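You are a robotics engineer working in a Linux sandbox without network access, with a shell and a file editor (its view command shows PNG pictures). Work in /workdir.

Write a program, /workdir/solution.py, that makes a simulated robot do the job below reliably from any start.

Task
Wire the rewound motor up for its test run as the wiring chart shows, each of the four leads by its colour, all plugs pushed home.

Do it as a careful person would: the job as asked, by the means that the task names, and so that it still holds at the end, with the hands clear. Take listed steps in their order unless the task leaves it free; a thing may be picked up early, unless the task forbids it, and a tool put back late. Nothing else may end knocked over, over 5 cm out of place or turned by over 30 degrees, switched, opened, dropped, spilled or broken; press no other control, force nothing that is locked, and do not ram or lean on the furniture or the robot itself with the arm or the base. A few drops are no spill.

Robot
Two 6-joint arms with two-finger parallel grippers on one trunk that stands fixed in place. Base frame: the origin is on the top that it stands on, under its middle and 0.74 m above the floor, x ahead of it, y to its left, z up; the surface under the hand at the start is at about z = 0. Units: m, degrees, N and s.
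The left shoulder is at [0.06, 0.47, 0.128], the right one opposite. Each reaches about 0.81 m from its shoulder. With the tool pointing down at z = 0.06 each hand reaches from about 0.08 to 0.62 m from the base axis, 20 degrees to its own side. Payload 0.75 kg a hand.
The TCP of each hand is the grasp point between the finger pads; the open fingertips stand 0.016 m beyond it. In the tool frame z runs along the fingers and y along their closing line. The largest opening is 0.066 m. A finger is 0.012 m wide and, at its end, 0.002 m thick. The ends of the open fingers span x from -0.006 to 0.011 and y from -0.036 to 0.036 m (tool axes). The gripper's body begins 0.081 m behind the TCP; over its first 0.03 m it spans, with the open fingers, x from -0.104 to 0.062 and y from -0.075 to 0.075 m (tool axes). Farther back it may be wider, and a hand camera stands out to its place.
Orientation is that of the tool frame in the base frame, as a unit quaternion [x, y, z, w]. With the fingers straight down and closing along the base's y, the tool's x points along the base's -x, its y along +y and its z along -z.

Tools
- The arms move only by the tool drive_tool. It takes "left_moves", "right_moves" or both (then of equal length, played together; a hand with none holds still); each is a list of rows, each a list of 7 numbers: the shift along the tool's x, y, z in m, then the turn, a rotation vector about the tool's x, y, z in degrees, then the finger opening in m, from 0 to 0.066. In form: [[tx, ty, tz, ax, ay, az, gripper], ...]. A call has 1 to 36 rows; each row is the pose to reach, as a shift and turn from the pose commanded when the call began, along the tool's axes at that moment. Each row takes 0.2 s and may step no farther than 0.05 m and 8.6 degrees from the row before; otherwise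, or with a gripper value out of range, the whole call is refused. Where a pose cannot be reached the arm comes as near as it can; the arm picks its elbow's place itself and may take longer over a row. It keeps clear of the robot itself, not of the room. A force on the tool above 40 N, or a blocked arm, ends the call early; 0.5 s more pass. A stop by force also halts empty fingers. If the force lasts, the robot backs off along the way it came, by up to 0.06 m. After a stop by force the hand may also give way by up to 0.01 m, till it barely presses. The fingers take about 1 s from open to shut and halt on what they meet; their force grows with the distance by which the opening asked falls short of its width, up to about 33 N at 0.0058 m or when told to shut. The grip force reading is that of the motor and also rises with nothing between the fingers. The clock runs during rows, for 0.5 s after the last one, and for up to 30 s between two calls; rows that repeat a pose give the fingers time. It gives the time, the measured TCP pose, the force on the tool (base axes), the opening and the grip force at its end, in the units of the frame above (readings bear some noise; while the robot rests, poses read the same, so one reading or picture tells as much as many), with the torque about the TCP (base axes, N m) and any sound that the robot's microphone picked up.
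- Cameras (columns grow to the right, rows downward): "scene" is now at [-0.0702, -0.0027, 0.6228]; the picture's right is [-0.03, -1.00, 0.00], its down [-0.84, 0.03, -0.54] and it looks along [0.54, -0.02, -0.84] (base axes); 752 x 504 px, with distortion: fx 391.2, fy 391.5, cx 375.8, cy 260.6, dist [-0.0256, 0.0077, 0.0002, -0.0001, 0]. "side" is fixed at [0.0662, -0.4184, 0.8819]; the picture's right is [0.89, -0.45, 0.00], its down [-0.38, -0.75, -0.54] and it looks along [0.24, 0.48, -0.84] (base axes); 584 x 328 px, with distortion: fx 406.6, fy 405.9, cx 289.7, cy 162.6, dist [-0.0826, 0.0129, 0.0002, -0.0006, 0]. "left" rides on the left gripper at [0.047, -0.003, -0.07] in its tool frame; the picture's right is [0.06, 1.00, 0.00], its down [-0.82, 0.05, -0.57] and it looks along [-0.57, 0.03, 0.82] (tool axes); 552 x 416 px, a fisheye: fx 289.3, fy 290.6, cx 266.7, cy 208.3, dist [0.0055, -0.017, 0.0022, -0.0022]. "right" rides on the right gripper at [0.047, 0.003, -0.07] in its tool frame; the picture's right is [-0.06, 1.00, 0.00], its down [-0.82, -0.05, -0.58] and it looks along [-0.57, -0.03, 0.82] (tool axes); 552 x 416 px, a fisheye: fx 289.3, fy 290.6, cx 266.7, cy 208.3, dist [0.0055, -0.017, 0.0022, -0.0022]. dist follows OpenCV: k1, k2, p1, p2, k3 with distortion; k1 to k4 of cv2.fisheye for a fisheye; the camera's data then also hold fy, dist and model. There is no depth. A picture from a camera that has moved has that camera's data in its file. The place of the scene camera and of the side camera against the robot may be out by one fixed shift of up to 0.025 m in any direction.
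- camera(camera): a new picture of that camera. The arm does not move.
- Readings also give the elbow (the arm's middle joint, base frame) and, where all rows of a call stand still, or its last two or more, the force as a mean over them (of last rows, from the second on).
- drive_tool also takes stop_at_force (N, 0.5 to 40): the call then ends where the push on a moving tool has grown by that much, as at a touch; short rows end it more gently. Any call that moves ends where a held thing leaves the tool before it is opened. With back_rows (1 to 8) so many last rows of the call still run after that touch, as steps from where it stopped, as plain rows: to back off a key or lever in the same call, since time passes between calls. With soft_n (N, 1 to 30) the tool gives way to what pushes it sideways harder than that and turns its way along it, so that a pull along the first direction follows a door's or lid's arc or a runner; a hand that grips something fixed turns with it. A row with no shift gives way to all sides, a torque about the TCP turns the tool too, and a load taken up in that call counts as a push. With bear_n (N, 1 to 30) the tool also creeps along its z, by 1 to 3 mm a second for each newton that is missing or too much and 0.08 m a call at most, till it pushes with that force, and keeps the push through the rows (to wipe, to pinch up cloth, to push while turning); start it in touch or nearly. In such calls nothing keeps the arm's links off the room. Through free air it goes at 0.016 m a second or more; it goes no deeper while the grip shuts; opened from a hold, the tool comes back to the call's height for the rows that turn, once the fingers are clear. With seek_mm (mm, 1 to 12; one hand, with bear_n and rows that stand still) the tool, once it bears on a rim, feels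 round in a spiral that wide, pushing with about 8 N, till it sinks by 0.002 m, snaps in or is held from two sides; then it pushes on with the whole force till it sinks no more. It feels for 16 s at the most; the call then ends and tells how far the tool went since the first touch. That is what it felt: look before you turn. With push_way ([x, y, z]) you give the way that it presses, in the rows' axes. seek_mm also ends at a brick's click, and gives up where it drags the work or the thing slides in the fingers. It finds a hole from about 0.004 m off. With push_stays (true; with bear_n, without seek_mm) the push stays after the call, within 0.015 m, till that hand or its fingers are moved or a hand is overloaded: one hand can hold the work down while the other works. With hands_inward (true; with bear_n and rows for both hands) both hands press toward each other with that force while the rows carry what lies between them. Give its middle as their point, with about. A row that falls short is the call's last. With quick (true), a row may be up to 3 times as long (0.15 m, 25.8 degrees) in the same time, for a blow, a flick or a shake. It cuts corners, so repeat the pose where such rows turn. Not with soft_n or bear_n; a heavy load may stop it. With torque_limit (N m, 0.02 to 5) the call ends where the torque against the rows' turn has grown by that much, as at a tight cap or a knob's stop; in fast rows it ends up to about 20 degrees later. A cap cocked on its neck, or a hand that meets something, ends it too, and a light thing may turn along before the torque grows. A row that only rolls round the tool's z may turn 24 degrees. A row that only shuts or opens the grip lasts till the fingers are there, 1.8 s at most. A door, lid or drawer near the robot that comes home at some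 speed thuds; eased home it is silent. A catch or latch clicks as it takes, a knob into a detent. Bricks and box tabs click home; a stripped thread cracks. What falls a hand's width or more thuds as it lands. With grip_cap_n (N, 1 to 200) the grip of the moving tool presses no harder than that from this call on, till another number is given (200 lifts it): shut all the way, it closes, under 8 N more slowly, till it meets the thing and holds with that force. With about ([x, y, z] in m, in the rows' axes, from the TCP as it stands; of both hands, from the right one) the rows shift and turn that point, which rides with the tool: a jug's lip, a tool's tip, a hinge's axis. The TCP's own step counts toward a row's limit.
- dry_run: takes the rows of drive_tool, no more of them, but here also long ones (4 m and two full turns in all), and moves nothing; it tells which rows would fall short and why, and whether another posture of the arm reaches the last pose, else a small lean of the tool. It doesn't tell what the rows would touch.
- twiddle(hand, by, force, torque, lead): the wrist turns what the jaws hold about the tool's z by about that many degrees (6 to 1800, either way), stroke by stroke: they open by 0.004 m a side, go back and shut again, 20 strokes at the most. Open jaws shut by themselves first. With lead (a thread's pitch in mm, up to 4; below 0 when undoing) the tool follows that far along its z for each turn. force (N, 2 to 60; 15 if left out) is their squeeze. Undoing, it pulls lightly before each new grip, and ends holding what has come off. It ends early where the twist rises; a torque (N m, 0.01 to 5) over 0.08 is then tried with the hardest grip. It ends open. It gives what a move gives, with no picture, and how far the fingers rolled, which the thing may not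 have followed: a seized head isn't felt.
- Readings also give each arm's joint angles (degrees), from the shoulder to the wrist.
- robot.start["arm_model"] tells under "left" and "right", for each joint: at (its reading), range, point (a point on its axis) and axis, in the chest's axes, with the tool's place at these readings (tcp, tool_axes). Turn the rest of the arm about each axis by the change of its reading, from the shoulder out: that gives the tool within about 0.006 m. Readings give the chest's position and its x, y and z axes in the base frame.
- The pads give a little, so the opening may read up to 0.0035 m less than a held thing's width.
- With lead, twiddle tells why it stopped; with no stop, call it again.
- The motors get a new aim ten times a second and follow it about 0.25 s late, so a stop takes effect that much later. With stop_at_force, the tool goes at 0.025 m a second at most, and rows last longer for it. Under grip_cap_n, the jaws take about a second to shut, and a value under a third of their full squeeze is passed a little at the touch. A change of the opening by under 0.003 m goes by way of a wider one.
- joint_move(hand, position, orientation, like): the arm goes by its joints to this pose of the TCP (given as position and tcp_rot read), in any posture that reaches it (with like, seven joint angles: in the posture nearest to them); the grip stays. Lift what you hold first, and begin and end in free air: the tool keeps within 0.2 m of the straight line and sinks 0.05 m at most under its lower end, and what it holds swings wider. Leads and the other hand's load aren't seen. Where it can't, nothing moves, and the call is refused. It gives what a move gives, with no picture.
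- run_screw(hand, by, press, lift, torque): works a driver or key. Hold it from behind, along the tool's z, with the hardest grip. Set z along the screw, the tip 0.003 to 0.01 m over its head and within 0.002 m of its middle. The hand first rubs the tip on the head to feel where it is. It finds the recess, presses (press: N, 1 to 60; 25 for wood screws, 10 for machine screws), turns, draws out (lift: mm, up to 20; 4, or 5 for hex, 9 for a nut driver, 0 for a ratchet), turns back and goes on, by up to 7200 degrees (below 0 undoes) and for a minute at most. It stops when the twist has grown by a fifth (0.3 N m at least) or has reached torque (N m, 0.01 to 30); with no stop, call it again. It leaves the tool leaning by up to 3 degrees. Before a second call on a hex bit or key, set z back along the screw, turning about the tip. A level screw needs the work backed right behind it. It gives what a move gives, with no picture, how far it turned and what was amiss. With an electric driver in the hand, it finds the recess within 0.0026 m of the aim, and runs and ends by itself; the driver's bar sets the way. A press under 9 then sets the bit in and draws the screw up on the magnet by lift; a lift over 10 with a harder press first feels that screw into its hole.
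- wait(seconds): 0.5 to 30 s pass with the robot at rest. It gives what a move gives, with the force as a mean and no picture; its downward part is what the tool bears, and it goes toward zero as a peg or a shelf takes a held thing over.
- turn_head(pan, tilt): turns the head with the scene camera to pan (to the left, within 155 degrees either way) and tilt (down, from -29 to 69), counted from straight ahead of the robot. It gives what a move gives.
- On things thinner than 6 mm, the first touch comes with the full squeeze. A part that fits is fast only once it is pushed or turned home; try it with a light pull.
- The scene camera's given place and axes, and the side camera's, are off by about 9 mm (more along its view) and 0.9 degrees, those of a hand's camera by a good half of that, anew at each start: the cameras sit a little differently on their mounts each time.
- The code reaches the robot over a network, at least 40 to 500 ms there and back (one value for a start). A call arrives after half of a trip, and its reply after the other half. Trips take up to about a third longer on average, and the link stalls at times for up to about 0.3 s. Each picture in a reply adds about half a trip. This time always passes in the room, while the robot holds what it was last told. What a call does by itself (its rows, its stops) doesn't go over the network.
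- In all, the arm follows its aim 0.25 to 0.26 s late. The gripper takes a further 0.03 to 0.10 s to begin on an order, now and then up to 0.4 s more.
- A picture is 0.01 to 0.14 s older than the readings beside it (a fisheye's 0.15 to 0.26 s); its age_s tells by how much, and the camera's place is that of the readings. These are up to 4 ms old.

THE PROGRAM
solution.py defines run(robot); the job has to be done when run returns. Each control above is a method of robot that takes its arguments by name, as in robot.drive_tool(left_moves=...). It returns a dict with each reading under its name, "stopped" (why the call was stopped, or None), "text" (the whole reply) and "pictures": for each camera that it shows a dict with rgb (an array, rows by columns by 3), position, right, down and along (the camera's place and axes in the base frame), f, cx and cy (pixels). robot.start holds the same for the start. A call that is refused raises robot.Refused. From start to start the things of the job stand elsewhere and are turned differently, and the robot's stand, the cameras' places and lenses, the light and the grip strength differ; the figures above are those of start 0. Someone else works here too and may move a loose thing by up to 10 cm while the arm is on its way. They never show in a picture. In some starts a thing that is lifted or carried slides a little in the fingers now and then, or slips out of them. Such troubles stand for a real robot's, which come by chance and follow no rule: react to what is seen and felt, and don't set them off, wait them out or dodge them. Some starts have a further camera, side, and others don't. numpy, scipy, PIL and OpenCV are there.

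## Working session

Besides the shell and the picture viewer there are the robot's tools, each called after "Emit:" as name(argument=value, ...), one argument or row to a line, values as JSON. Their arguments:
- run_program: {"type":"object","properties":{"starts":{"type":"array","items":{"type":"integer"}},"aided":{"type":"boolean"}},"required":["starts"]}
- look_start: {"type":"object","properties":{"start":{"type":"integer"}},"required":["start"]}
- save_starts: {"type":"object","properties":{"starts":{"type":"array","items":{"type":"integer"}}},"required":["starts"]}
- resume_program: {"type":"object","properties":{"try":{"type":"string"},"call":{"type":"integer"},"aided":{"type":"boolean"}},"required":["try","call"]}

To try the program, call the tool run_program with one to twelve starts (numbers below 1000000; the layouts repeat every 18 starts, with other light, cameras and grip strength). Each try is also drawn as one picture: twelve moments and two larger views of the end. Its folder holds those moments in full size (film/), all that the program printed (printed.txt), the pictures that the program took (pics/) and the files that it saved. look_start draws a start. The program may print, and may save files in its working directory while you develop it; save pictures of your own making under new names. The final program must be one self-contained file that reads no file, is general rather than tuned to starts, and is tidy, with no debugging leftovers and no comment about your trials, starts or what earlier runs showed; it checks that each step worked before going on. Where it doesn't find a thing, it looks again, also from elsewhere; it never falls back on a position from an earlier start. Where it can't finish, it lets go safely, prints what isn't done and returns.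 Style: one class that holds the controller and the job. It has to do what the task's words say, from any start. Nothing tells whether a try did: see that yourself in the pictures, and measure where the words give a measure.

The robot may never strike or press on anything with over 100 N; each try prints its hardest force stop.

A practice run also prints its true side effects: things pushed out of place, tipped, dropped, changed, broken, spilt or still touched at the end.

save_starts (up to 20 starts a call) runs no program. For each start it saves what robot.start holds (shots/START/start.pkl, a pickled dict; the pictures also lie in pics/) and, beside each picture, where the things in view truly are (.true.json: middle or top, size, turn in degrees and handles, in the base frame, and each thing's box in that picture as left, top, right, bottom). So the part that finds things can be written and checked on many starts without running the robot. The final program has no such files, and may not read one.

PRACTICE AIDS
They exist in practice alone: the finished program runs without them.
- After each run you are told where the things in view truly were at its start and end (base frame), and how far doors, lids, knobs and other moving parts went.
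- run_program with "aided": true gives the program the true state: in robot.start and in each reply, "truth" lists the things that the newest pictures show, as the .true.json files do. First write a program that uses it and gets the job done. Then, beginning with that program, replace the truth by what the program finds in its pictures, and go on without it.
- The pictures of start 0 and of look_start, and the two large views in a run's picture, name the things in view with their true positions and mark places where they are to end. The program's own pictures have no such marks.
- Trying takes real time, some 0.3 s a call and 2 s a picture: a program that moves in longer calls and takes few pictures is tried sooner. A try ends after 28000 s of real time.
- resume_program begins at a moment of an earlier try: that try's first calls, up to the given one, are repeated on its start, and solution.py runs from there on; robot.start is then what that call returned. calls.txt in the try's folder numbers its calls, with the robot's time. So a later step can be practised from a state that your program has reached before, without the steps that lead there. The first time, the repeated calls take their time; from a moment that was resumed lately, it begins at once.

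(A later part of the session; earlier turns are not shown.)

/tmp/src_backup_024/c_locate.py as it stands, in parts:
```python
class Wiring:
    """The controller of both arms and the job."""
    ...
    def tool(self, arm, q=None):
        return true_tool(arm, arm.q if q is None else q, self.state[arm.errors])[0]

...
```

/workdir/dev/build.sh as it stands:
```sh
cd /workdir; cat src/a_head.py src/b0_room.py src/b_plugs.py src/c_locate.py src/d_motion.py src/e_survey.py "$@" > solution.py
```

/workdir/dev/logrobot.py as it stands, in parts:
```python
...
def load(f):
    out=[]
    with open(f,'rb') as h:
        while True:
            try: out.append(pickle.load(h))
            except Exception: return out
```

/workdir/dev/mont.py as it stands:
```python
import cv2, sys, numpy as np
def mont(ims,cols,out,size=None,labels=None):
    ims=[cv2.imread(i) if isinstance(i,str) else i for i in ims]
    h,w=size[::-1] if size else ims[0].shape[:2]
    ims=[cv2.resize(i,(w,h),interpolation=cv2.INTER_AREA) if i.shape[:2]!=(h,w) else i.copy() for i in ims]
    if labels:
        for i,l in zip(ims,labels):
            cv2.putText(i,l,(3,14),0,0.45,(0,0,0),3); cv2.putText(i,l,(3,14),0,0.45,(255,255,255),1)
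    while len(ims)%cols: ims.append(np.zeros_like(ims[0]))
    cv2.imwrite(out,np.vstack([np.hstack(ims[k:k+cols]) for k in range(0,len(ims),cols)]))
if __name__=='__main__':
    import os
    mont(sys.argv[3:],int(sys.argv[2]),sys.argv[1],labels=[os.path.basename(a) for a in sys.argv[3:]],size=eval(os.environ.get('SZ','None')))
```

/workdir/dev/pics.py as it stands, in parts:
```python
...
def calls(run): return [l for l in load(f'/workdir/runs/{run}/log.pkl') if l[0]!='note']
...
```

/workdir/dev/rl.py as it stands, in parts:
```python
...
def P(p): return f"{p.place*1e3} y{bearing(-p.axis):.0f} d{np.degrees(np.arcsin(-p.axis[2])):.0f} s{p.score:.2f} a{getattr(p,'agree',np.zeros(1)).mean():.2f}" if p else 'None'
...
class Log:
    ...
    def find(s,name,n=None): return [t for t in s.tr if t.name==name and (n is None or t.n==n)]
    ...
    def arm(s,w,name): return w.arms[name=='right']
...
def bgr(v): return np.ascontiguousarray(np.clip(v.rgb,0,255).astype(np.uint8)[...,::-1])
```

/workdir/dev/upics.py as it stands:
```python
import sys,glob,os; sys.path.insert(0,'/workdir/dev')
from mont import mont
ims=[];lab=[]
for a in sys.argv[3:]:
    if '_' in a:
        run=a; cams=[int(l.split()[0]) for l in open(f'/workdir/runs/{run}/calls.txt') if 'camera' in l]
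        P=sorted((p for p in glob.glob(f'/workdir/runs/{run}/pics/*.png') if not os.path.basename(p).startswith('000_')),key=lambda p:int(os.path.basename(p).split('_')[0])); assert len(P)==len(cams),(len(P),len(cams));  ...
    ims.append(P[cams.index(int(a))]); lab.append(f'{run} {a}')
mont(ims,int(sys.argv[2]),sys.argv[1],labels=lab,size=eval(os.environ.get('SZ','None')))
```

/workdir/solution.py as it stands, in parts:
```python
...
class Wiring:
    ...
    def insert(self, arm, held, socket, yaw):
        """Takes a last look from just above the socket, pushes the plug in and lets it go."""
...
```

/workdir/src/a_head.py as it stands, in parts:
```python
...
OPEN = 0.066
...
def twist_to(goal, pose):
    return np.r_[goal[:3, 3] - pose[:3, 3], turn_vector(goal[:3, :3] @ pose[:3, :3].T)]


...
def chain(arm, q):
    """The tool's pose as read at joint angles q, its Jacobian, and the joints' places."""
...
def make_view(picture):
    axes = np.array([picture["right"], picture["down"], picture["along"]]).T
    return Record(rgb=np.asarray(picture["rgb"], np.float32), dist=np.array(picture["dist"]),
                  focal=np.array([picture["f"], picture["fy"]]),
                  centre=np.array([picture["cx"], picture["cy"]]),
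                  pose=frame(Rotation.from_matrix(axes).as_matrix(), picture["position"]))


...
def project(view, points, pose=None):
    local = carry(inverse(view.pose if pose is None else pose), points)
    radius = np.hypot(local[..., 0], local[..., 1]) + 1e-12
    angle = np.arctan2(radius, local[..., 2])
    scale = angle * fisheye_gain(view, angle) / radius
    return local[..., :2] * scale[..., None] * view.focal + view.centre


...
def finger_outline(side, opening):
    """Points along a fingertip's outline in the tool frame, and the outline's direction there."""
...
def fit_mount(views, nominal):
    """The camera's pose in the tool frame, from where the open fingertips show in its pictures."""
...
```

```bash
cd /workdir && sed -n 250,275p runs/038_start45010/calls.txt | cut -c1-260; SZ="(552,416)" python3 dev/upics.py v/a.png 2 038_start45010 252 254 261 265; ls runs/038_start45010 runs/038_start45010/pics | head -40
```

```text
250 348.0 s camera
251 350.9 s drive_tool
252 351.0 s camera
253 352.2 s drive_tool
254 352.3 s camera
255 353.3 s drive_tool
256 354.5 s drive_tool
257 355.3 s drive_tool
258 356.4 s drive_tool
259 358.0 s drive_tool
260 360.0 s drive_tool
261 360.1 s camera
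262 362.5 s drive_tool
263 362.6 s camera
264 363.8 s drive_tool
265 363.9 s camera
266 365.0 s drive_tool
267 366.3 s drive_tool
268 367.1 s drive_tool
269 367.9 s drive_tool
270 369.5 s drive_tool
271 371.6 s drive_tool
272 371.7 s camera
273 374.1 s drive_tool
274 374.2 s camera
275 375.4 s drive_tool
runs/038_start45010:
calls.txt
film
film.png
pics
printed.txt
solution.py

runs/038_start45010/pics:
000_left.json
000_left.png
000_right.json
000_right.png
000_scene.json
000_scene.png
000_side.json
000_side.png
003_left.json
003_left.png
004_right.json
004_right.png
007_left.json
007_left.png
008_right.json
008_right.png
011_left.json
011_left.png
012_right.json
012_right.png
014_left.json
014_left.png
015_right.json
015_right.png
019_left.json
019_left.png
021_left.json
021_left.png
025_left.json
025_left.png
028_left.json
```

View /workdir/v/a.png

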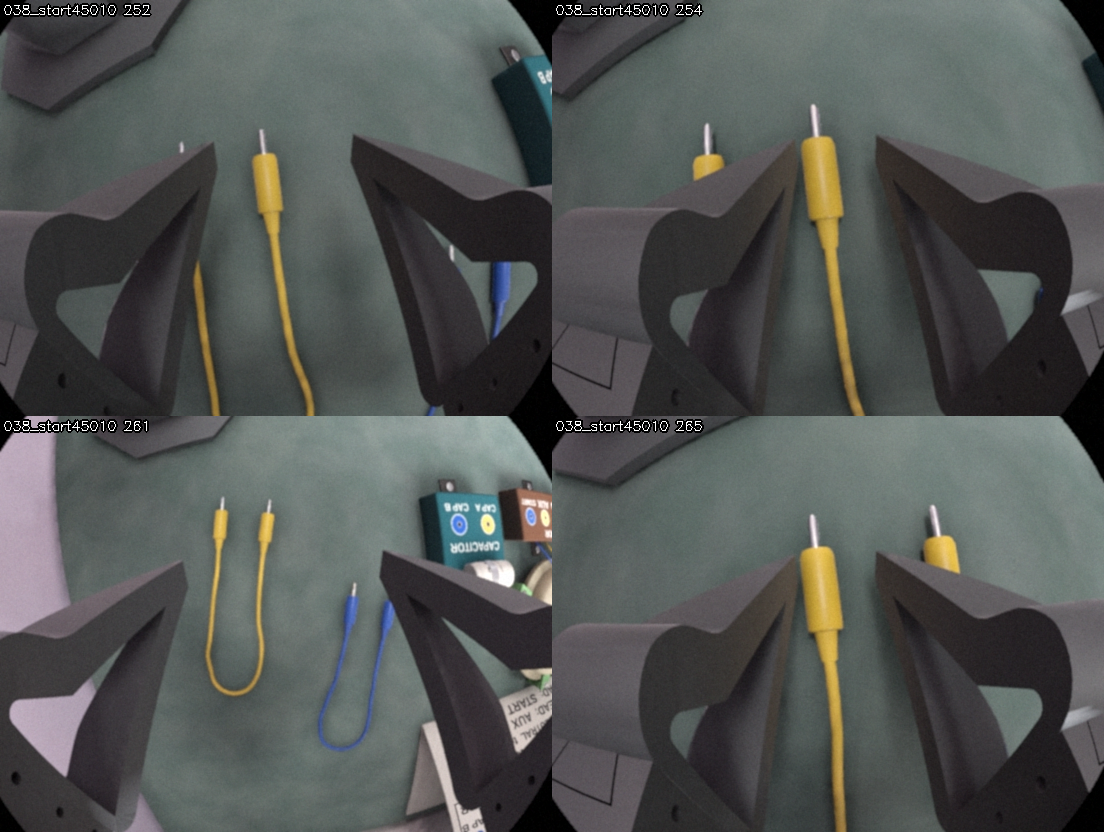

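```bash
cd /workdir && cat dev/main.py dev/probe.py dev/rl.py dev/t64.py; cat src/c_locate.py
```

```text
def run(robot):
    import sys,os; sys.path.insert(0,'/workdir/dev')
    from logrobot import LogRobot, traced
    from resume import NAMES
    robot=LogRobot(robot); w=Wiring(robot)
    traced(w,NAMES)
    if int(os.getcwd().split('start')[1].split('_')[0])>=900000:
        done=set(); s=w.search
        def search(arm,socket):
            if socket[0]=='motor' and socket not in done: done.add(socket); return None
            return s(arm,socket)
        w.search=search
    w.work(); print(w.sounds)
def run(robot):
    s=robot.start; print(s["t"], s.get("stopped"), s.get("heard"), [s[a+k] for a in ("left","right") for k in ("_force","_position","_grip_width")])
import sys; sys.path.insert(0,'/workdir/dev'); sys.path.insert(0,'/workdir')
from logrobot import load
from solution import *
from mont import mont
import pickle,glob,os,time
np.set_printoptions(precision=1,suppress=True,linewidth=220)
def P(p): return f"{p.place*1e3} y{bearing(-p.axis):.0f} d{np.degrees(np.arcsin(-p.axis[2])):.0f} s{p.score:.2f} a{getattr(p,'agree',np.zeros(1)).mean():.2f}" if p else 'None'
def H(p): return f"{p.place*1e3} l{np.degrees(np.arctan2(p.axis[0],p.axis[2])):.1f} a{getattr(p,'agree',np.zeros(1))[-11:].sum():.0f}" if p else 'None'
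def S(s): return f"{np.r_[s[:3]*1e3,s[3:]]}"
class Log:
    def __init__(s,run):
        s.run=run; L=load(f'/workdir/runs/{run}/log.pkl'); s.calls=[l for l in L if l[0]!='note']
        s.notes=[l for l in L if l[0]=='note']; s.tr=[l[2][1] for l in s.notes if l[2][0]=='trace']
        s.lids=([{}]+[l[2][1] for l in s.notes if l[2][0]=='lids'])[-1]
    def find(s,name,n=None): return [t for t in s.tr if t.name==name and (n is None or t.n==n)]
    def w(s,t,after=False):
        w=Wiring(Record(start=s.calls[0][2],note=lambda*a:None)); vars(w).update(pickle.loads(t.after if after else t.before)); w.lids=s.lids; return w
    def arm(s,w,name): return w.arms[name=='right']
    def view(s,n):
        t=[t for t in s.tr if t.name=='look' and t.n<=n][-1]; w=s.w(t,True); arm=s.arm(w,t.args[0])
        v=make_view(s.calls[t.n][2]['pictures'][arm.name]); vars(v).update(vars(t.out)); v.fingers=finger_mask(v,arm.mount,v.opening); return w,arm,v
    def truth(s,n,colour):
        while not s.calls[n][2].get('truth'): n-=1
        return [t for t in s.calls[n][2]['truth'] if colour+' test plug' in str(t.get('name',t))]
def runs(pre): return sorted((os.path.basename(p) for p in glob.glob(f'/workdir/runs/{pre}*')),key=lambda r:(r[:3],int(r.split('start')[1].split('_')[0])))
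def bgr(v): return np.ascontiguousarray(np.clip(v.rgb,0,255).astype(np.uint8)[...,::-1])
from rl import *
rows=[]
for run in sum((runs(a) for a in sys.argv[2:]),[]):
    g=Log(run)
    for t in g.find('pinch'):
        w=g.w(t); arm=g.arm(w,t.args[0]); gr=t.args[1]; s=[]; F=[]
        for n in range(t.n0+1,t.n+1):
            c=g.calls[n]
            if c[0]!='drive_tool' or not isinstance(c[2],dict): continue
            q=read_joints(arm,c[2]); pose=w.tool(arm,q); op=c[2][arm.name+'_grip_width']
            tip=carry(pose,hand_shape(round(op,3))[0])[:,2].min()
            f=c[2][arm.name+'_force'][2]
            if tip<0.008: s.append(f"{stance_of(pose)[2]*1e3:.1f}/{tip*1e3:.1f} w{op*1e3:.0f} f{f:.0f}{'!' if c[2]['stopped'] else ''}"); F.append(f)
        if F: rows.append((max(F),F,f"{run[9:]} {t.n} {arm.name[0]} {np.round(np.r_[gr.stance[:3]*1e3,gr.stance[3:]],1).tolist()} "+' | '.join(s)))
rows.sort(key=lambda r:-r[0])
print(len(rows),np.percentile([r[0] for r in rows],[10,25,50,75,90,97]))
k=int(sys.argv[1])
for r in rows[:k]+rows[k::max(1,len(rows)//6)]: print(r[2])
class Wiring:
    """The controller of both arms and the job."""

    def __init__(self, robot):
        self.robot = robot
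        self.arms = [make_arm(robot.start, name, i) for i, name in enumerate(("left", "right"))]
        self.sounds = ""
        self.take(robot.start)
        for arm in self.arms:
            arm.order = arm.q
        # One filter holds both arms' errors and each box's x, y and yaw.
        spread = np.r_[ARM_ERRORS, ARM_ERRORS, np.tile([0.1, 0.1, 0.5], len(BOXES))]
        self.state, self.covariance = np.zeros(len(spread)), np.diag(spread ** 2)
        self.slots = {}
        self.lids = {}
        self.plugged = set()        # the sockets, as (box, colour), with a plug in them
        self.last_seen = {colour: [] for colour in CHART}
        self.in_sight = []          # the loose plugs in the newest picture
        self.tried = []             # the places where a grasp has been tried

    # ------------------------------------------------------------------- where things truly are

    def take(self, reply):
        self.reply = reply
        self.sounds += str(reply.get("heard") or "")
        for arm in self.arms:
            arm.q = read_joints(arm, reply)

    def opening(self, arm):
        return self.reply[arm.name + "_grip_width"]

    def tool(self, arm, q=None):
        return true_tool(arm, arm.q if q is None else q, self.state[arm.errors])[0]

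    def box_pose(self, name):
        x, y, yaw = self.state[self.slots[name]]
        return frame(turn(UP * yaw), [x, y, BOX_TOP])

    def socket(self, name, colour):
        return carry(self.box_pose(name), [0, BOXES[name].sockets[colour], 0])

    def snap(self, arm):
        view = make_view(self.robot.camera(camera=arm.name)["pictures"][arm.name])
        view.q, view.opening, view.balance = arm.q, self.opening(arm), arm.balance
        return view

    def adopt(self, arm, view):
        """Gives a picture its expected pose; the arm's rest error fades with the way it came."""
        if arm.seen_at is not None:
            keep = np.exp(-0.1 - np.linalg.norm(view.q - arm.seen_at) / 0.6)
            rest = np.arange(arm.errors.stop - 6, arm.errors.stop)
            self.state[rest] *= keep
            self.covariance[rest] *= keep
            self.covariance[:, rest] *= keep
            self.covariance[rest, rest] += (1 - keep ** 2) * REST ** 2
        arm.seen_at = view.q
        view.pose = self.tool(arm, view.q) @ arm.mount
        view.fingers = finger_mask(view, arm.mount, view.opening)
        view.marks = []

    def correct(self, arm, view, marks, prior, noise=0.2):
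        """Updates the filter from its prior by marks: (box, place on the box, pixel)."""
        state, covariance = prior
        weight = np.ones(len(marks))
        for tolerance in (8, 3, 1.5, 1, 1):
            tool, effect = true_tool(arm, view.q, self.state[arm.errors])
            view.pose = tool @ arm.mount
            poses = {name: self.box_pose(name) for name in self.slots}
            points = np.array([carry(poses[name], place) for name, place, _ in marks])
            misfit = np.array([pixel for _, _, pixel in marks]) - project(view, points)
            rows = np.zeros((len(marks), 2, len(state)))
            for row, rate, point, mark in zip(rows, pixel_rates(view, points), points, marks):
                row[:, arm.errors] = rate @ (skew(point - tool[:3, 3]) @ effect[3:] - effect[:3])
                swing = skew(UP) @ (point - poses[mark[0]][:3, 3])
                row[:, self.slots[mark[0]]] = np.c_[rate[:, :2], rate @ swing]
            rows = rows.reshape(-1, len(state))
            scatter = rows @ covariance @ rows.T + np.diag(np.repeat(noise ** 2 / weight, 2))
            gain = np.linalg.solve(scatter, rows @ covariance).T
            new = state + gain @ (misfit.ravel() + rows @ (self.state - state))
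            left = np.linalg.norm(misfit - (rows @ (new - self.state)).reshape(-1, 2), axis=1)
            weight = 1 / (1 + (left / tolerance) ** 2) ** 2
            self.state = new
        self.covariance = covariance - gain @ scatter @ gain.T
        view.pose = self.tool(arm, view.q) @ arm.mount
        view.marks = [mark for mark, miss in zip(marks, left) if miss < 1.2]

    def locate_by_rings(self, arm, view):
        """Finds whole boxes in a picture, wherever they stand, and corrects the filter."""
        self.adopt(arm, view)
        rings = find_rings(view)
        marks = []
        for index, (name, box) in enumerate(BOXES.items()):
            group = group_rings(rings, box)
            if group is None:
                continue
            middle = np.mean([ring.place for ring in group], 0)
            if name not in self.slots:
                first = 2 * len(ARM_ERRORS) + 3 * index
                self.slots[name] = slice(first, first + 3)
                yaw = np.radians(bearing(group[-1].place - group[0].place) - 90)
                self.state[self.slots[name]] = [*middle[:2], yaw]
            if np.linalg.norm(middle - self.box_pose(name)[:3, 3]) < 0.08:
                marks += [(name, [0, y, 0], r.pixel) for y, r in zip(box.sockets.values(), group)]
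        if marks:
            self.correct(arm, view, marks, (self.state, self.covariance))

    def locate(self, arm, view):
        """Corrects the filter by the lettering of the boxes that a picture shows."""
        self.adopt(arm, view)
        prior = self.state, self.covariance
        for reach in (0.014, 0.004, 0.0025):
            marks = []
            for name, lid in self.lids.items():
                pose = self.box_pose(name)
                sight = view.pose[:3, 3] - pose[:3, 3]
                if sight[2] / (sight @ sight) > 1.3:
                    found = match_lid(view, BOXES[name], pose, lid, reach)
                    marks += [(name, *pair) for pair in zip(*found)]
            if len(marks) < 3:
                break
            self.correct(arm, view, marks, prior)
        if len(view.marks) < 4:
            self.state, self.covariance = prior
            view.pose, view.marks = self.tool(arm, view.q) @ arm.mount, []

    def look(self, arm):
        view = self.snap(arm)
        self.locate(arm, view)
        return view

    def learn_lid(self, name, view):
        """Keeps a flattened picture of a box's top if this view shows all of it."""
        pixels = project(view, carry(self.box_pose(name), lid_grid(BOXES[name])))
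        rings = sum(mark[0] == name for mark in view.marks)
        if rings == len(BOXES[name].sockets) and visible(view, pixels)[4:88].mean() > 0.99:
            self.lids[name] = sample(view.rgb, pixels)
```

```bash
cd /workdir && cat > dev/t70.py <<'E'
import sys,json; sys.path.insert(0,'/workdir/dev')
from final_037 import *
from PIL import Image
np.set_printoptions(precision=2,suppress=True,linewidth=200)
run=sys.argv[1]
def pic(n):
    j=json.load(open(f'/workdir/runs/{run}/pics/{n}.json')); j['rgb']=np.array(Image.open(f'/workdir/runs/{run}/pics/{n}.png').convert('RGB')); return j
print({k:v for k,v in pic('004_right').items() if k!='rgb'})
print({k:v for k,v in pic('254_right').items() if k!='rgb'})
E
python3 dev/t70.py 038_start45010; cp dev/probe.py solution.py
```

```text
{'position': [0.2487, -0.3077, 0.2924], 'right': [-0.3668, 0.9302, -0.0115], 'down': [0.8725, 0.3483, 0.3428], 'along': [0.3228, 0.1157, -0.9394], 'f': 289.3, 'cx': 266.7, 'cy': 208.3, 'fy': 290.6, 'dist': [0.0055, -0.017, 0.0022, -0.0022], 'model': 'fisheye', 'age_s': 0.183}Traceback (most recent call last):
  File "/workdir/dev/t70.py", line 9, in <module>
    print({k:v for k,v in pic('254_right').items() if k!='rgb'})
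                          ~~~^^^^^^^^^^^^^
  File "/workdir/dev/t70.py", line 7, in pic
    j=json.load(open(f'/workdir/runs/{run}/pics/{n}.json')); j['rgb']=np.array(Image.open(f'/workdir/runs/{run}/pics/{n}.png').convert('RGB')); return j
                ~~~~^^^^^^^^^^^^^^^^^^^^^^^^^^^^^^^^^^^^^^
FileNotFoundError: [Errno 2] No such file or directory: '/workdir/runs/038_start45010/pics/254_right.json'
```

Emit:
resume_program(
  try="038_start45010",
  call=256,
  aided=true,
)

```text
start 45010: the program ran to its end; ended at 355 s after 0 calls; force stops 0; side effects: none; picture: runs/039_start45010/film.png
truly, at the start (base frame, m): red test lead middle [0.362, 0.214, 0.003]; red test plug middle [0.262, 0.236, 0.006], turned -103.0 degrees; red test plug middle [0.253, 0.196, 0.006], turned -103.0 degrees; black test lead middle [0.276, 0.281, 0.003]; black test plug middle [0.181, 0.333, 0.006], turned -108.0 degrees; black test plug middle [0.168, 0.293, 0.006], turned -108.0 degrees; yellow test lead middle [0.363, -0.439, 0.003]; yellow test plug middle [0.264, -0.393, 0.006], turned -104.0 degrees; yellow test plug middle [0.254, -0.434, 0.006], turned -104.0 degrees; blue test lead middle [0.465, -0.326, 0.003]; blue test plug middle [0.368, -0.278, 0.006], turned -105.0 degrees; blue test plug middle [0.357, -0.318, 0.006], turned -105.0 degrees; wiring chart middle [0.619, -0.02, 0.133], turned -90.0 degrees
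truly, at the end (base frame, m): red test lead middle [0.308, 0.087, 0.111]; red test plug middle [0.285, 0.161, 0.052], turned -89.0 degrees; red test plug middle [0.272, -0.002, 0.052], turned -31.0 degrees; black test lead middle [0.305, 0.074, 0.143]; black test plug middle [0.272, 0.034, 0.052], turned -164.0 degrees; black test plug middle [0.285, 0.119, 0.052], turned -96.0 degrees; yellow test lead middle [0.363, -0.439, 0.003]; yellow test plug middle [0.264, -0.393, 0.006], turned -104.0 degrees; yellow test plug middle [0.254, -0.434, 0.006], turned -104.0 degrees; blue test lead middle [0.465, -0.326, 0.003]; blue test plug middle [0.368, -0.278, 0.006], turned -105.0 degrees; blue test plug middle [0.357, -0.318, 0.006], turned -105.0 degrees; slot insulator middle [0.231, 0.506, 0.028], turned 0.0 degrees; slot insulator middle [0.231, 0.54, 0.028], turned 0.0 degrees; knurled lock nut middle [0.315, 0.53, 0.007], turned -90.0 degrees; slot insulator middle [0.231, 0.574, 0.028], turned 0.0 degrees
354.5 None None [[-2.9, 1.8, -2.3], [0.2765, 0.3179, 0.2224], 0.0296, [3.2, -4.9, 39.5], [0.2752, -0.3905, 0.0196], 0.0252]
```

```bash
cd /workdir && sh dev/build.sh src/f_job.py dev/main.py && cat src/b_plugs.py
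```

```text
# ------------------------------------------------------------------------------------- plugs

def tint(view, colour):
    """How much each pixel of a picture looks like a lead of this colour."""
    smooth = cv2.GaussianBlur(view.rgb, (0, 0), 0.6)
    r, g, b = np.moveaxis(np.log(smooth * view.balance + 12), -1, 0)
    hues = {"red": r - np.maximum(g, b) - 0.7 * abs(g - b) - 0.1,
            "yellow": np.minimum(r, g) - b - 0.5 * abs(r - g) - 0.05,
            "blue": 1.6 * (b - np.maximum(r, g) - 0.08)}
    if colour in hues:
        return np.clip(hues[colour], 0, 0.8)
    coloured = np.maximum(np.max(list(hues.values()), 0), 0)
    return 2 * np.minimum(r + b - 2 * g, 0.1) - 0.5 * g - 4 * coloured


def disc(size):
    return cv2.getStructuringElement(cv2.MORPH_ELLIPSE, (size, size))


def block_mask(view, blocks, level):
    """1 where the parts of blocks above that level hide the picture."""
    mask = np.zeros(view.rgb.shape[:2], np.uint8)
    spokes = np.array([heading(a) for a in range(10, 360, 20)])
    for x, y, cos, sin, deep, wide, radius, top in blocks:
        if level - 0.003 < top < 0.17 and max(deep, wide) < 0.2:
            rim = np.sign(spokes) * [deep, wide, 0] + spokes * radius
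            rim = rim @ [[cos, sin, 0], [-sin, cos, 0], UP] + [x, y, 0]
            pixels = project(view, np.vstack([rim + (level - BARREL) * UP, rim + top * UP]))
            if in_picture(view, pixels).any():
                cv2.fillConvexPoly(mask, cv2.convexHull(pixels.round().astype(np.int32)), 1)
    return mask


def find_plugs(view, colour, plane, hidden, turns=range(0, 360, 10)):
    """Plugs that lie in a plane, given as a grid of points 1 mm apart; the best match first."""
    pixels = project(view, plane)
    seen = (in_picture(view, pixels) & (sample(hidden, pixels) < 0.5)).astype(np.float32)
    flat = cv2.morphologyEx(sample(tint(view, colour), pixels), cv2.MORPH_CLOSE, disc(5))
    light = np.log(sample(view.rgb, pixels).min(-1) + 12)
    thick, broad = (cv2.morphologyEx(flat, cv2.MORPH_OPEN, disc(size)) for size in (7, 29))
    blobs = cv2.erode(((thick - broad > 0.22) * seen)[::2, ::2], np.ones((2, 2)))
    cells = 2.0 * np.argwhere(blobs)[:6000]
    if not len(cells):
        return []
    # The parts of a plug and of the ground round it, in mm along and across it, and if they show.
    length = range(-11, 12, 3)
    parts = [(length[:4], (-3.5, 0, 3.5), 1), (length[4:], (-3.5, 0, 3.5), 1),
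             ((-17, -20, -23), (-0.7, 0.7), 1), (length, (-9,), 0), (length, (9,), 0),
             ((-19, -22), (-6, 6), 0), ((18, 21, 25), (-4.5, 4.5), 0), ((18, 20, 22, 24), (0,), 0)]
    spots = [np.array([(u, v) for u in us for v in vs], float) for us, vs, _ in parts]
    member = np.repeat(np.eye(len(parts)), [len(spot) for spot in spots], 0)
    wanted, spots = member @ [part[2] for part in parts], np.vstack(spots)
    average = member / member.sum(0)
    scores = []
    for angle in turns:
        at = (cells[:, None] + spots @ turn(UP * np.radians(angle))[:2, :2].T)[..., ::-1]
        value, weight = sample(flat, at), sample(seen, at) + 1e-4
        means = (value * weight) @ member / (weight @ member)
        ground = np.median(means[:, 3:7], 1)
        contrast = np.maximum(means[:, :2].mean(1) - ground, 0.35)
        share = np.clip(((value - ground[:, None]) / contrast[:, None] - 0.2) / 0.55, 0, 1)
        wrong = (abs(share - wanted) * weight + (0.2 + 0.3 * wanted) * (1 - weight)) @ average
        shine = np.diff((sample(light, at) @ average)[:, -2:])[:, 0]
        scores.append(1 - np.linalg.norm(wrong, axis=1) - 0.2 * np.clip(1 - shine / 0.15, 0, 1))
    angles, scores = np.array(turns)[np.argmax(scores, 0)], np.max(scores, 0)
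    axes = unit(np.array([plane[1, 0], plane[0, 1]]) - plane[0, 0])
    plugs = []
    while scores.max() > 0.25:
        best = scores.argmax()
        near = np.linalg.norm(cells - cells[best], axis=1)
        weight = np.exp((scores - scores[best]) / 0.04) * (near < 5)
        place = plane[0, 0] + 0.001 * weight @ cells / weight.sum() @ axes
        plugs.append(Record(colour=colour, score=scores[best], place=place,
                            axis=heading(angles[best])[:2] @ axes))
        scores[near < 11.5] = -1
    return plugs


def plug_outline(place, axis, eye):
    """Points on a plug's outline as seen from eye, and their outward ways.

    The last eleven are four on its shoulder, six on its nose and the tip of its pin.
    """
    ahead = (eye - place) @ axis
    facing = eye - place - ahead * axis
    distance, facing = np.linalg.norm(facing), unit(facing)
    across = np.cross(axis, facing)
    points, ways = [], []
    flanks = [(s, BARREL) for s in np.linspace(-0.0125, 0.01, 9)]
    for along, radius in flanks + [(-0.0165, 0.0036), (-0.0195, 0.0033), (-0.0225, 0.0029)]:
        for side in (1, -1):
            ways.append(unit(side * across + facing * radius / distance))
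            points.append(place + along * axis + radius * ways[-1])
    for along, radius, spots in ((-HALF_BARREL, 0.0058, (-0.87, -0.8, 0.8, 0.87)),
                                 (HALF_BARREL, 0.0047, (-0.65, -0.5, -0.2, 0.2, 0.5, 0.65)),
                                 (HALF_BARREL + PIN, 0.0006, (0,))):
        far = -1 if ahead / along > 1 else 1
        for spot in spots:
            ways.append(np.sign(along) * axis)
            points.append(place + along * axis
                          + radius * (spot * across + far * np.sqrt(1 - spot ** 2) * facing))
    return np.array(points), np.array(ways)


def find_edges(view, hue, pixels, ways, reach):
    """How far out along ways a plug's edge truly lies from each pixel, and how sharply it shows."""
    steps = np.arange(-reach - 2, reach + 2.1, 0.5)
    at = pixels[:, None] + ways[:, None] * steps[:, None]
    strips = [cv2.GaussianBlur(sample(image, at), (9, 1), 1.5, borderType=cv2.BORDER_REPLICATE)
              for image in (view.rgb, hue)]
    rgb, hue = (np.gradient(strip, axis=1) for strip in strips)
    hue[-1] = rgb[-1].sum(-1)
    sharp = np.linalg.norm(rgb, axis=-1)
    best = (sharp * np.clip(-hue / 0.02, 0, 1))[:, 4:-4].argmax(1) + 4
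    three = [sharp[np.arange(len(best)), best + k] for k in (-1, 0, 1)]
    found = (three[1] >= np.maximum(three[0], three[2])) & (hue[np.arange(len(best)), best] < 0)
    return steps[best] + 0.5 * vertex(*three), np.clip(three[1] / 4 - 0.25, 0, 1) * found


def fit_plug(view, plug, shifts, swings):
    """Fits a plug's outline to a picture. shifts and swings say, as vectors, how it may be off."""
    hue = tint(view, plug.colour)
    freedom = np.array([np.r_[shift, 0, 0, 0] for shift in shifts]
                       + [np.r_[0, 0, 0, swing] for swing in swings])

    def placed(amounts):
        twist = amounts @ freedom
        return plug.place + twist[:3], turn(twist[3:]) @ plug.axis

    def outline(amounts):
        points, ways = plug_outline(*placed(amounts), view.pose[:3, 3])
        pixels = project(view, points)
        return pixels, unit(project(view, points + 1e-4 * ways) - pixels)

    amounts = np.zeros(len(freedom))
    scale = view.focal[0] / np.linalg.norm(plug.place - view.pose[:3, 3])
    for reach in (round(2 + 0.0012 * scale), 2.5, 1.5):
        pixels, ways = outline(amounts)
        offsets, sharp = find_edges(view, hue, pixels, ways, reach)
        weight = sharp * in_picture(view, pixels) / 0.35
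        rates = [((outline(amounts + step)[0] - pixels) * ways).sum(1) / 1e-3
                 for step in np.eye(len(amounts)) * 1e-3]
        rows = np.transpose(rates + [np.full(len(pixels), 0.4)])
        fit, misfit = robust_solve(rows * weight[:, None], offsets * weight,
                                   np.ones(len(amounts) + 1), np.r_[-amounts, 0])
        amounts = amounts + fit[:-1]
    place, axis = placed(amounts)
    misfit = offsets - rows @ fit
    return Record(colour=plug.colour, place=place, axis=axis, score=plug.score, misfit=misfit,
                  agree=(sharp > 0.2) & (abs(misfit) < 0.9))


def support(fit):
    """How well a picture bears a fitted outline out, above all at its ends."""
    return fit.agree[-11:].sum() + 0.3 * fit.agree.sum()


def fit_lying(view, plug):
    """Fits the outline of a plug on the bench, which may lie a little ahead or behind."""
    guesses = [Record(**{**vars(plug), "place": plug.place + slide * plug.axis})
               for slide in (0, 0.003, -0.003)]
    shifts, swings = np.diag([0.003, 0.003, 0.0007]), [0.15 * UP, 0.03 * np.cross(UP, plug.axis)]
    return max((fit_plug(view, guess, shifts, swings) for guess in guesses), key=support)


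def standing_plug(view, colour, socket):
    """How far short of home a picture shows the plug in the socket at that place, or None."""
    facing = unit((view.pose[:3, 3] - socket) * [1, 1, 0])
    across = np.cross(UP, facing)
    guess = Record(colour=colour, place=socket + (HALF_BARREL + 0.001) * UP, axis=-UP, score=0)
    plug = fit_plug(view, guess, [0.001 * across], [0.02 * facing])
    if plug.agree[:-11].mean() < 0.5:
        return None
    heights = np.arange(0.014, 0.042, 0.0002)
    line = plug.place - (socket[2] + heights - plug.place[2])[:, None, None] * plug.axis
    sides = line + 0.0039 * facing + [[0.0045], [-0.0045]] * across
    strips = np.log(sample(view.rgb, project(view, sides)) + 25)
    unlike = np.linalg.norm(strips - np.median(strips[:55], 0), axis=-1)
    shoulder = heights[np.argmax(np.cumsum(0.3 - np.minimum(unlike, 0.7).mean(1)))]
    return shoulder - 2 * HALF_BARREL + 0.0008 if shoulder > 0.025 else None


# ------------------------------------------------------------- a plug in the hand: tool frame

def lean_of(held):
    """The lean of the hand that stands a held plug upright."""
    return np.degrees(np.arctan2(held.axis[0], held.axis[2]))


def tip_of(held):
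    return held.place + (HALF_BARREL + PIN) * held.axis


def slipped(held, slide=0.0, swing=0.0):
    """A held plug, slid along itself and swung by so many degrees between the pads."""
    return Record(colour=held.colour, place=held.place + slide * held.axis, score=-100 * abs(slide),
                  axis=turn(np.radians(swing) * SIDEWAYS) @ unit(held.axis * [1, 0, 1]))


def fit_held(view, held, sink):
    normal = np.cross(held.axis, SIDEWAYS)
    return fit_plug(view, held, [0.003 * held.axis, 0.0005 * SIDEWAYS, sink * normal],
                    [0.02 * normal])


def find_slide(view, held, sink, least):
    """The held plug where it has slid to; None if too few points of its ends show."""
    fits = [fit_held(view, slipped(held, slide), sink) for slide in np.linspace(-0.009, 0.009, 7)]
    best = max(fits, key=lambda fit: fit.score + support(fit))
    return best if best.agree[-11:].sum() >= least else None


def pin_length(view, held):
    """How long a held plug's pin seems against the plain bench."""
    lengths = np.arange(0.004, 0.022, 0.0001)
    line = held.place + (HALF_BARREL + lengths)[:, None, None] * held.axis
    strip = sample(view.rgb, project(view, line + np.linspace(-SIDEWAYS, SIDEWAYS, 31) * 0.0045))
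    ground = np.linspace(strip[:, :4].mean(1), strip[:, -4:].mean(1), 31, axis=1)
    shows = np.linalg.norm(strip - ground, axis=-1)[:, 8:-8].mean(1)
    low, high = np.percentile(shows[100:], 15), np.median(shows[:60])
    for _ in range(2):
        end = np.argmax(np.cumsum(np.clip((shows - low) / max(high - low, 1), 0, 0.8) - 0.4))
        high = min(np.median(shows[max(0, end - 30):max(1, end - 10)]), 30)
    return lengths[end]


def find_swing(view, held):
    """The held plug as it has swung, told by its outline and by how long its pin seems."""
    swings = np.arange(-24, 15, 1.5)
    odds = np.exp(-0.5 * ((swings - 1.2) / 1.5) ** 2) + np.exp(-0.5 * ((swings + 4) / 10) ** 2) / 15
    for i, swing in enumerate(swings):
        fit = fit_held(view, slipped(held, 0, swing), 0.0005)
        odds[i] *= np.exp(-0.5 * ((pin_length(view, fit) - PIN) / 0.0004) ** 2) + 0.005
        odds[i] *= np.exp(-0.6 * np.minimum(fit.misfit[:-1] ** 2, 1).sum())
    return fit_held(view, slipped(held, 0, odds @ swings / odds.sum()), 0.0003)


def held_firmly(held):
    """Whether a plug lies deep enough between the pads, and so that it can be pushed home."""
    off = held.place - GRIP
    return (30 < lean_of(held) < 82 and abs(off @ held.axis - 0.002) < 0.007
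            and off @ np.cross(held.axis, SIDEWAYS) < 0.0025)
```

Emit:
run_program(
  starts=[45010],
  aided=true,
)

```text
start 45010: the program ran to its end; ended at 1189 s after 924 calls; force stops 0; side effects: none; picture: runs/040_start45010/film.png
truly, at the start (base frame, m): red test lead middle [0.362, 0.214, 0.003]; red test plug middle [0.262, 0.236, 0.006], turned -103.0 degrees; red test plug middle [0.253, 0.196, 0.006], turned -103.0 degrees; black test lead middle [0.276, 0.281, 0.003]; black test plug middle [0.181, 0.333, 0.006], turned -108.0 degrees; black test plug middle [0.168, 0.293, 0.006], turned -108.0 degrees; yellow test lead middle [0.363, -0.439, 0.003]; yellow test plug middle [0.264, -0.393, 0.006], turned -104.0 degrees; yellow test plug middle [0.254, -0.434, 0.006], turned -104.0 degrees; blue test lead middle [0.465, -0.326, 0.003]; blue test plug middle [0.368, -0.278, 0.006], turned -105.0 degrees; blue test plug middle [0.357, -0.318, 0.006], turned -105.0 degrees; wiring chart middle [0.619, -0.02, 0.133], turned -90.0 degrees
truly, at the end (base frame, m): red test lead middle [0.291, 0.108, 0.071]; red test plug middle [0.285, 0.161, 0.052], turned -86.0 degrees; red test plug middle [0.272, -0.002, 0.052], turned -24.0 degrees; black test lead middle [0.306, 0.073, 0.142]; black test plug middle [0.272, 0.034, 0.052], turned -164.0 degrees; black test plug middle [0.285, 0.119, 0.052], turned -101.0 degrees; yellow test lead middle [0.366, -0.437, 0.003]; yellow test plug middle [0.276, -0.37, 0.006], turned -119.0 degrees; yellow test plug middle [0.264, -0.413, 0.006], turned -120.0 degrees; blue test lead middle [0.467, -0.325, 0.003]; blue test plug middle [0.374, -0.265, 0.006], turned -114.0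 degrees; blue test plug middle [0.362, -0.309, 0.006], turned -112.0 degrees; slot insulator middle [0.231, 0.506, 0.028], turned 0.0 degrees; slot insulator middle [0.231, 0.54, 0.028], turned 0.0 degrees; knurled lock nut middle [0.315, 0.53, 0.007], turned -90.0 degrees; slot insulator middle [0.231, 0.574, 0.028], turned 0.0 degrees
Not done: the yellow lead is not home in CAP A on the capacitor.
Not done: the yellow lead is not home in AUX on the motor.
Not done: the blue lead is not home in CAP B on the capacitor.
Not done: the blue lead is not home in START on the motor.
snappopsnapsnapsnapsnap
```

```bash
cd /workdir/dev && cat > t71.py <<'E'
from rl import *
np.set_printoptions(precision=2)
g=Log(sys.argv[1]); name=sys.argv[2]; last=int(sys.argv[3])
w0=Wiring(Record(start=g.calls[0][2])); nominal=g.arm(w0,name).mount
for t in g.tr:
    if t.name in('look','locate_by_rings') and t.args[0]==name and t.n<last:
        w=g.w(t,True); arm=g.arm(w,name); e=w.state[arm.errors]
        d=twist_to(arm.mount,nominal)
        marks=len(t.out.marks) if t.name=='look' else '-'
        print(t.n,t.name[:6],marks,'j',np.degrees(e[:6]),'b',e[6:9]*1e3,np.degrees(e[9:12]),'h',e[12:15]*1e3,np.degrees(e[15:18]),'tool-read',(w.tool(arm)[:3,3]-chain(arm,arm.q)[0][:3,3])*1e3)
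print('mount',d[:3]*1e3,np.degrees(d[3:]))
for b in w.slots: print(b,w.state[w.slots[b]]*[1e3,1e3,57.3])
for t in g.find('scan'):
    if t.args[0]==name and t.n<last:
        w=g.w(t,True); print(t.n,[P(p) for p in w.in_sight])
E
python3 t71.py 040_start45010 right 300; python3 t64.py 3 040; cat resume.py | head -20
```

```text
230 look 4 j [ 0.8  -0.44  0.18 -0.25 -2.74 -3.92] b [-0.04 -1.47  2.33] [-0.11 -0.19  0.  ] h [ 1.87 -0.89 -5.1 ] [ 2.16 -0.7  -0.1 ] tool-read [5.   4.71 6.87]
232 look 0 j [ 0.8  -0.44  0.18 -0.25 -2.74 -3.92] b [-0.04 -1.47  2.33] [-0.11 -0.19  0.  ] h [ 1.87 -0.89 -5.1 ] [ 2.16 -0.7  -0.1 ] tool-read [7.55 0.21 3.9 ]
234 look 0 j [ 0.8  -0.44  0.18 -0.25 -2.74 -3.92] b [-0.04 -1.47  2.33] [-0.11 -0.19  0.  ] h [ 1.87 -0.89 -5.1 ] [ 2.16 -0.7  -0.1 ] tool-read [ 7.75 -0.21  3.91]
241 look 10 j [ 0.9  -0.48  0.37 -0.23 -2.53 -3.68] b [-0.01 -1.34  2.47] [-0.11 -0.18  0.  ] h [ 1.75 -0.69 -5.82] [ 1.86 -0.75 -0.1 ] tool-read [4.86 3.48 6.64]
243 look 0 j [ 0.9  -0.48  0.37 -0.23 -2.53 -3.68] b [-0.01 -1.34  2.47] [-0.11 -0.18  0.  ] h [ 1.75 -0.69 -5.82] [ 1.86 -0.75 -0.1 ] tool-read [ 6.4  -0.02  4.54]
245 look 0 j [ 0.9  -0.48  0.37 -0.23 -2.53 -3.68] b [-0.01 -1.34  2.47] [-0.11 -0.18  0.  ] h [ 1.75 -0.69 -5.82] [ 1.86 -0.75 -0.1 ] tool-read [ 6.64 -0.41  4.66]
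252 look 10 j [ 0.93 -0.56  0.48 -0.24 -2.54 -3.6 ] b [-0.01 -1.27  2.49] [-0.12 -0.16  0.  ] h [ 1.7  -0.61 -5.97] [ 1.85 -0.71 -0.09] tool-read [5.03 2.42 6.38]
254 look 0 j [ 0.93 -0.56  0.48 -0.24 -2.54 -3.6 ] b [-0.01 -1.27  2.49] [-0.12 -0.16  0.  ] h [ 1.7  -0.61 -5.97] [ 1.85 -0.71 -0.09] tool-read [5.41 0.7  4.73]
256 look 0 j [ 0.93 -0.56  0.48 -0.24 -2.54 -3.6 ] b [-0.01 -1.27  2.49] [-0.12 -0.16  0.  ] h [ 1.7  -0.61 -5.97] [ 1.85 -0.71 -0.09] tool-read [5.6  0.17 4.88]
263 look 10 j [ 0.93 -0.64  0.6  -0.27 -2.52 -3.56] b [-0.01 -1.15  2.47] [-0.11 -0.14  0.  ] h [ 1.68 -0.47 -6.11] [ 1.82 -0.68 -0.09] tool-read [4.11 2.7  6.49]
265 look 0 j [ 0.93 -0.64  0.6  -0.27 -2.52 -3.56] b [-0.01 -1.15  2.47] [-0.11 -0.14  0.  ] h [ 1.68 -0.47 -6.11] [ 1.82 -0.68 -0.09] tool-read [5.24 0.17 4.75]
267 look 0 j [ 0.93 -0.64  0.6  -0.27 -2.52 -3.56] b [-0.01 -1.15  2.47] [-0.11 -0.14  0.  ] h [ 1.68 -0.47 -6.11] [ 1.82 -0.68 -0.09] tool-read [ 5.42 -0.26  4.95]
274 look 10 j [ 0.95 -0.68  0.66 -0.28 -2.55 -3.52] b [-0.01 -1.12  2.49] [-0.1  -0.13  0.  ] h [ 1.62 -0.44 -6.17] [ 1.83 -0.64 -0.09] tool-read [3.8  3.25 6.26]
276 look 0 j [ 0.95 -0.68  0.66 -0.28 -2.55 -3.52] b [-0.01 -1.12  2.49] [-0.1  -0.13  0.  ] h [ 1.62 -0.44 -6.17] [ 1.83 -0.64 -0.09] tool-read [4.71 0.66 4.76]
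278 look 0 j [ 0.95 -0.68  0.66 -0.28 -2.55 -3.52] b [-0.01 -1.12  2.49] [-0.1  -0.13  0.  ] h [ 1.62 -0.44 -6.17] [ 1.83 -0.64 -0.09] tool-read [4.81 0.13 4.97]
286 look 10 j [ 0.95 -0.72  0.73 -0.29 -2.54 -3.49] b [-0.01 -1.05  2.48] [-0.1  -0.11  0.  ] h [ 1.59 -0.36 -6.26] [ 1.81 -0.62 -0.09] tool-read [3.81 2.85 6.36]
288 look 0 j [ 0.95 -0.72  0.73 -0.29 -2.54 -3.49] b [-0.01 -1.05  2.48] [-0.1  -0.11  0.  ] h [ 1.59 -0.36 -6.26] [ 1.81 -0.62 -0.09] tool-read [4.68 0.21 4.76]
290 look 0 j [ 0.95 -0.72  0.73 -0.29 -2.54 -3.49] b [-0.01 -1.05  2.48] [-0.1  -0.11  0.  ] h [ 1.59 -0.36 -6.26] [ 1.81 -0.62 -0.09] tool-read [ 4.8  -0.25  5.03]
297 look 10 j [ 0.96 -0.76  0.78 -0.3  -2.56 -3.47] b [-0.01 -1.01  2.48] [-0.09 -0.1   0.  ] h [ 1.56 -0.32 -6.32] [ 1.82 -0.59 -0.09] tool-read [3.87 2.58 6.01]
299 look 5 j [ 0.9  -0.73  0.76 -0.42 -2.51 -3.49] b [-0.02 -1.    2.41] [-0.09 -0.07  0.  ] h [ 2.15 -0.19 -6.64] [ 1.67 -0.62 -0.09] tool-read [3.12 2.29 7.19]
mount [-8.74 -0.74 11.64] [-1.85 -0.04  3.95]
supply [286.24 142.23   0.26]
motor [274.34 -17.87   0.33]
capacitor [ 286.29 -177.02    0.42]
230 ['[ 277.47 -388.33    5.89] y-14 d-0 s0.93 a0.94', '[ 371.53 -312.72    6.  ] y-13 d-1 s0.69 a0.74']
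232 ['[ 273.78 -389.52    5.33] y-13 d-1 s0.96 a0.97']
234 ['[ 273.75 -389.67    5.06] y-13 d2 s0.97 a0.97']
241 ['[ 264.72 -429.      5.88] y-14 d0 s0.99 a1.00', '[ 275.21 -386.01    6.05] y-16 d1 s0.96 a1.00', '[ 367.05 -312.06    6.07] y-15 d1 s0.90 a0.94']
243 ['[ 262.3  -429.49    5.09] y-14 d-1 s1.00 a0.97']
245 ['[ 261.93 -429.88    4.66] y-14 d1 s1.00 a0.97']
252 ['[ 265.39 -427.21    5.88] y-16 d0 s0.96 a1.00', '[ 274.77 -386.28    5.91] y-15 d0 s0.95 a0.97', '[ 366.82 -311.43    6.06] y-14 d-0 s0.61 a0.60']
254 ['[ 272.44 -386.54    5.52] y-16 d0 s0.99 a0.97']
256 ['[ 272.16 -386.82    5.29] y-16 d1 s1.00 a0.97']
263 ['[ 274.46 -384.87    6.01] y-17 d1 s1.00 a0.94', '[ 264.34 -427.8     6.02] y-16 d1 s1.00 a1.00', '[ 366.31 -312.13    6.01] y-15 d-0 s0.58 a0.63', '[ 365.94 -311.99    6.19] y-15 d-1 s0.39 a0.66']
265 ['[ 261.84 -427.15    5.27] y-16 d-0 s0.96 a0.97']
267 ['[ 261.93 -426.92    5.06] y-16 d1 s0.94 a0.97']
274 ['[ 265.46 -424.49    6.05] y-18 d1 s1.00 a0.97', '[ 274.78 -384.75    6.1 ] y-17 d1 s1.00 a0.97', '[ 365.65 -312.47    6.06] y-14 d0 s0.96 a0.83', '[ 376.58 -271.48    5.92] y-16 d0 s0.70 a0.80']
276 ['[ 272.26 -384.69    4.91] y-17 d-0 s1.00 a0.97']
278 ['[ 271.95 -384.37    5.3 ] y-17 d2 s1.00 a1.00']
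286 ['[ 264.56 -424.79    6.05] y-17 d1 s1.00 a0.91', '[ 274.55 -382.97    5.92] y-18 d0 s1.00 a0.94', '[ 365.14 -312.64    6.05] y-15 d-0 s0.74 a0.77']
288 ['[ 262.71 -424.19    5.6 ] y-18 d2 s1.00 a1.00']
290 ['[ 262.82 -424.18    4.93] y-18 d1 s1.00 a0.97']
297 ['[ 265.76 -421.93    5.96] y-20 d-0 s1.00 a0.97', '[ 274.62 -382.93    6.03] y-18 d-0 s1.00 a1.00', '[ 365.14 -312.06    6.  ] y-15 d-0 s0.74 a0.71']
299 ['[ 274.02 -383.22    5.98] y-19 d0 s0.86 a0.77', '[ 364.07 -314.02    6.11] y-17 d-1 s0.76 a0.74', '[ 376.38 -273.77    5.97] y-16 d-1 s0.64 a0.69']
4 [ 7.7  7.8  8.7  9.9 10.6 11. ]
45010 164 l [173.2, 293.9, 4.9, -17.0, -35.0, 0.0] 6.5/0.9 w26 f2 | 5.9/0.3 w15 f8 | 6.0/0.4 w15 f11 | 5.9/0.3 w15 f0 | 5.8/0.2 w10 f1
45010 31 l [267.4, 239.2, 4.4, -12.3, -20.0, -10.0] 8.7/1.1 w26 f3 | 8.1/1.4 w15 f2 | 7.0/0.3 w15 f10 | 7.0/0.3 w15 f3 | 7.0/0.6 w11 f0
45010 127 l [173.0, 126.8, 5.1, 35.9, -30.0, 0.0] 7.8/2.3 w26 f3 | 6.6/1.1 w14 f3 | 5.7/0.2 w14 f8 | 5.7/0.3 w14 f-1 | 6.0/0.5 w10 f-0
45010 203 l [242.1, 268.8, 4.8, -34.5, -25.0, 0.0] 6.3/1.0 w26 f2 | 5.6/0.3 w15 f5 | 5.5/0.2 w15 f8 | 5.6/0.2 w15 f4 | 5.6/0.3 w10 f2
import sys,pickle; sys.path.insert(0,'/workdir/dev')
from logrobot import *
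NAMES='look scan held_plug standing_plug choose_grasp travel settle pinch pick lay_down plug_in push wire unplug hoist press_home inspect enter bear take_hold search secure shortfall reseat insert'.split()
def resume(robot,Wiring,run,n,name=None):
    L=load(f'/workdir/runs/{run}/log.pkl'); tr=[l[2][1] for l in L if l[0]=='note' and l[2][0]=='trace']
    t=[t for t in tr if t.n0==n and (name is None or t.name==name)][-1]
    w=Wiring(Record(start=L[0][2])); 
    d=pickle.loads(t.before)
    for a,b in zip(w.arms,d.pop('arms')): vars(a).update(vars(b))
    vars(w).update(d); w.lids=[l[2][1] for l in L if l[0]=='note' and l[2][0]=='lids'][-1]
    class R:
        start=L[0][2]; Refused=robot.Refused
        def __getattr__(s,k): return getattr(robot,k)
    w.robot=LogRobot(R()); w.take(robot.start) if 'left_position' in robot.start else 0; traced(w,NAMES)
    args=[w.arms[a=='right'] if isinstance(a,str) and a in('left','right') else a for a in t.args]
    return w,args,tr
```

```bash
cd /workdir/dev && cat > t72.py <<'E'
from rl import *
g=Log('040_start45010'); name='right'
w0=Wiring(Record(start=g.calls[0][2])); nominal=g.arm(w0,name).mount
views=[make_view(c[2]['pictures'][name]) for c in g.calls[:10] if isinstance(c[2],dict) and name in (c[2].get('pictures') or {})]
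print(len(views))
m=fit_mount(views,nominal)
ims=[]
for v in views:
    im=bgr(v)
    for mount,col in ((nominal,(0,255,0)),(m,(0,0,255))):
        for side in (1,-1):
            for p in project(v,finger_outline(side,OPEN)[0],mount): cv2.circle(im,tuple(p.round().astype(int)),1,col,-1)
    ims.append(im)
cv2.imwrite('/workdir/v/a.png',np.hstack(ims))
E
python3 t72.py
```

```text
3
```

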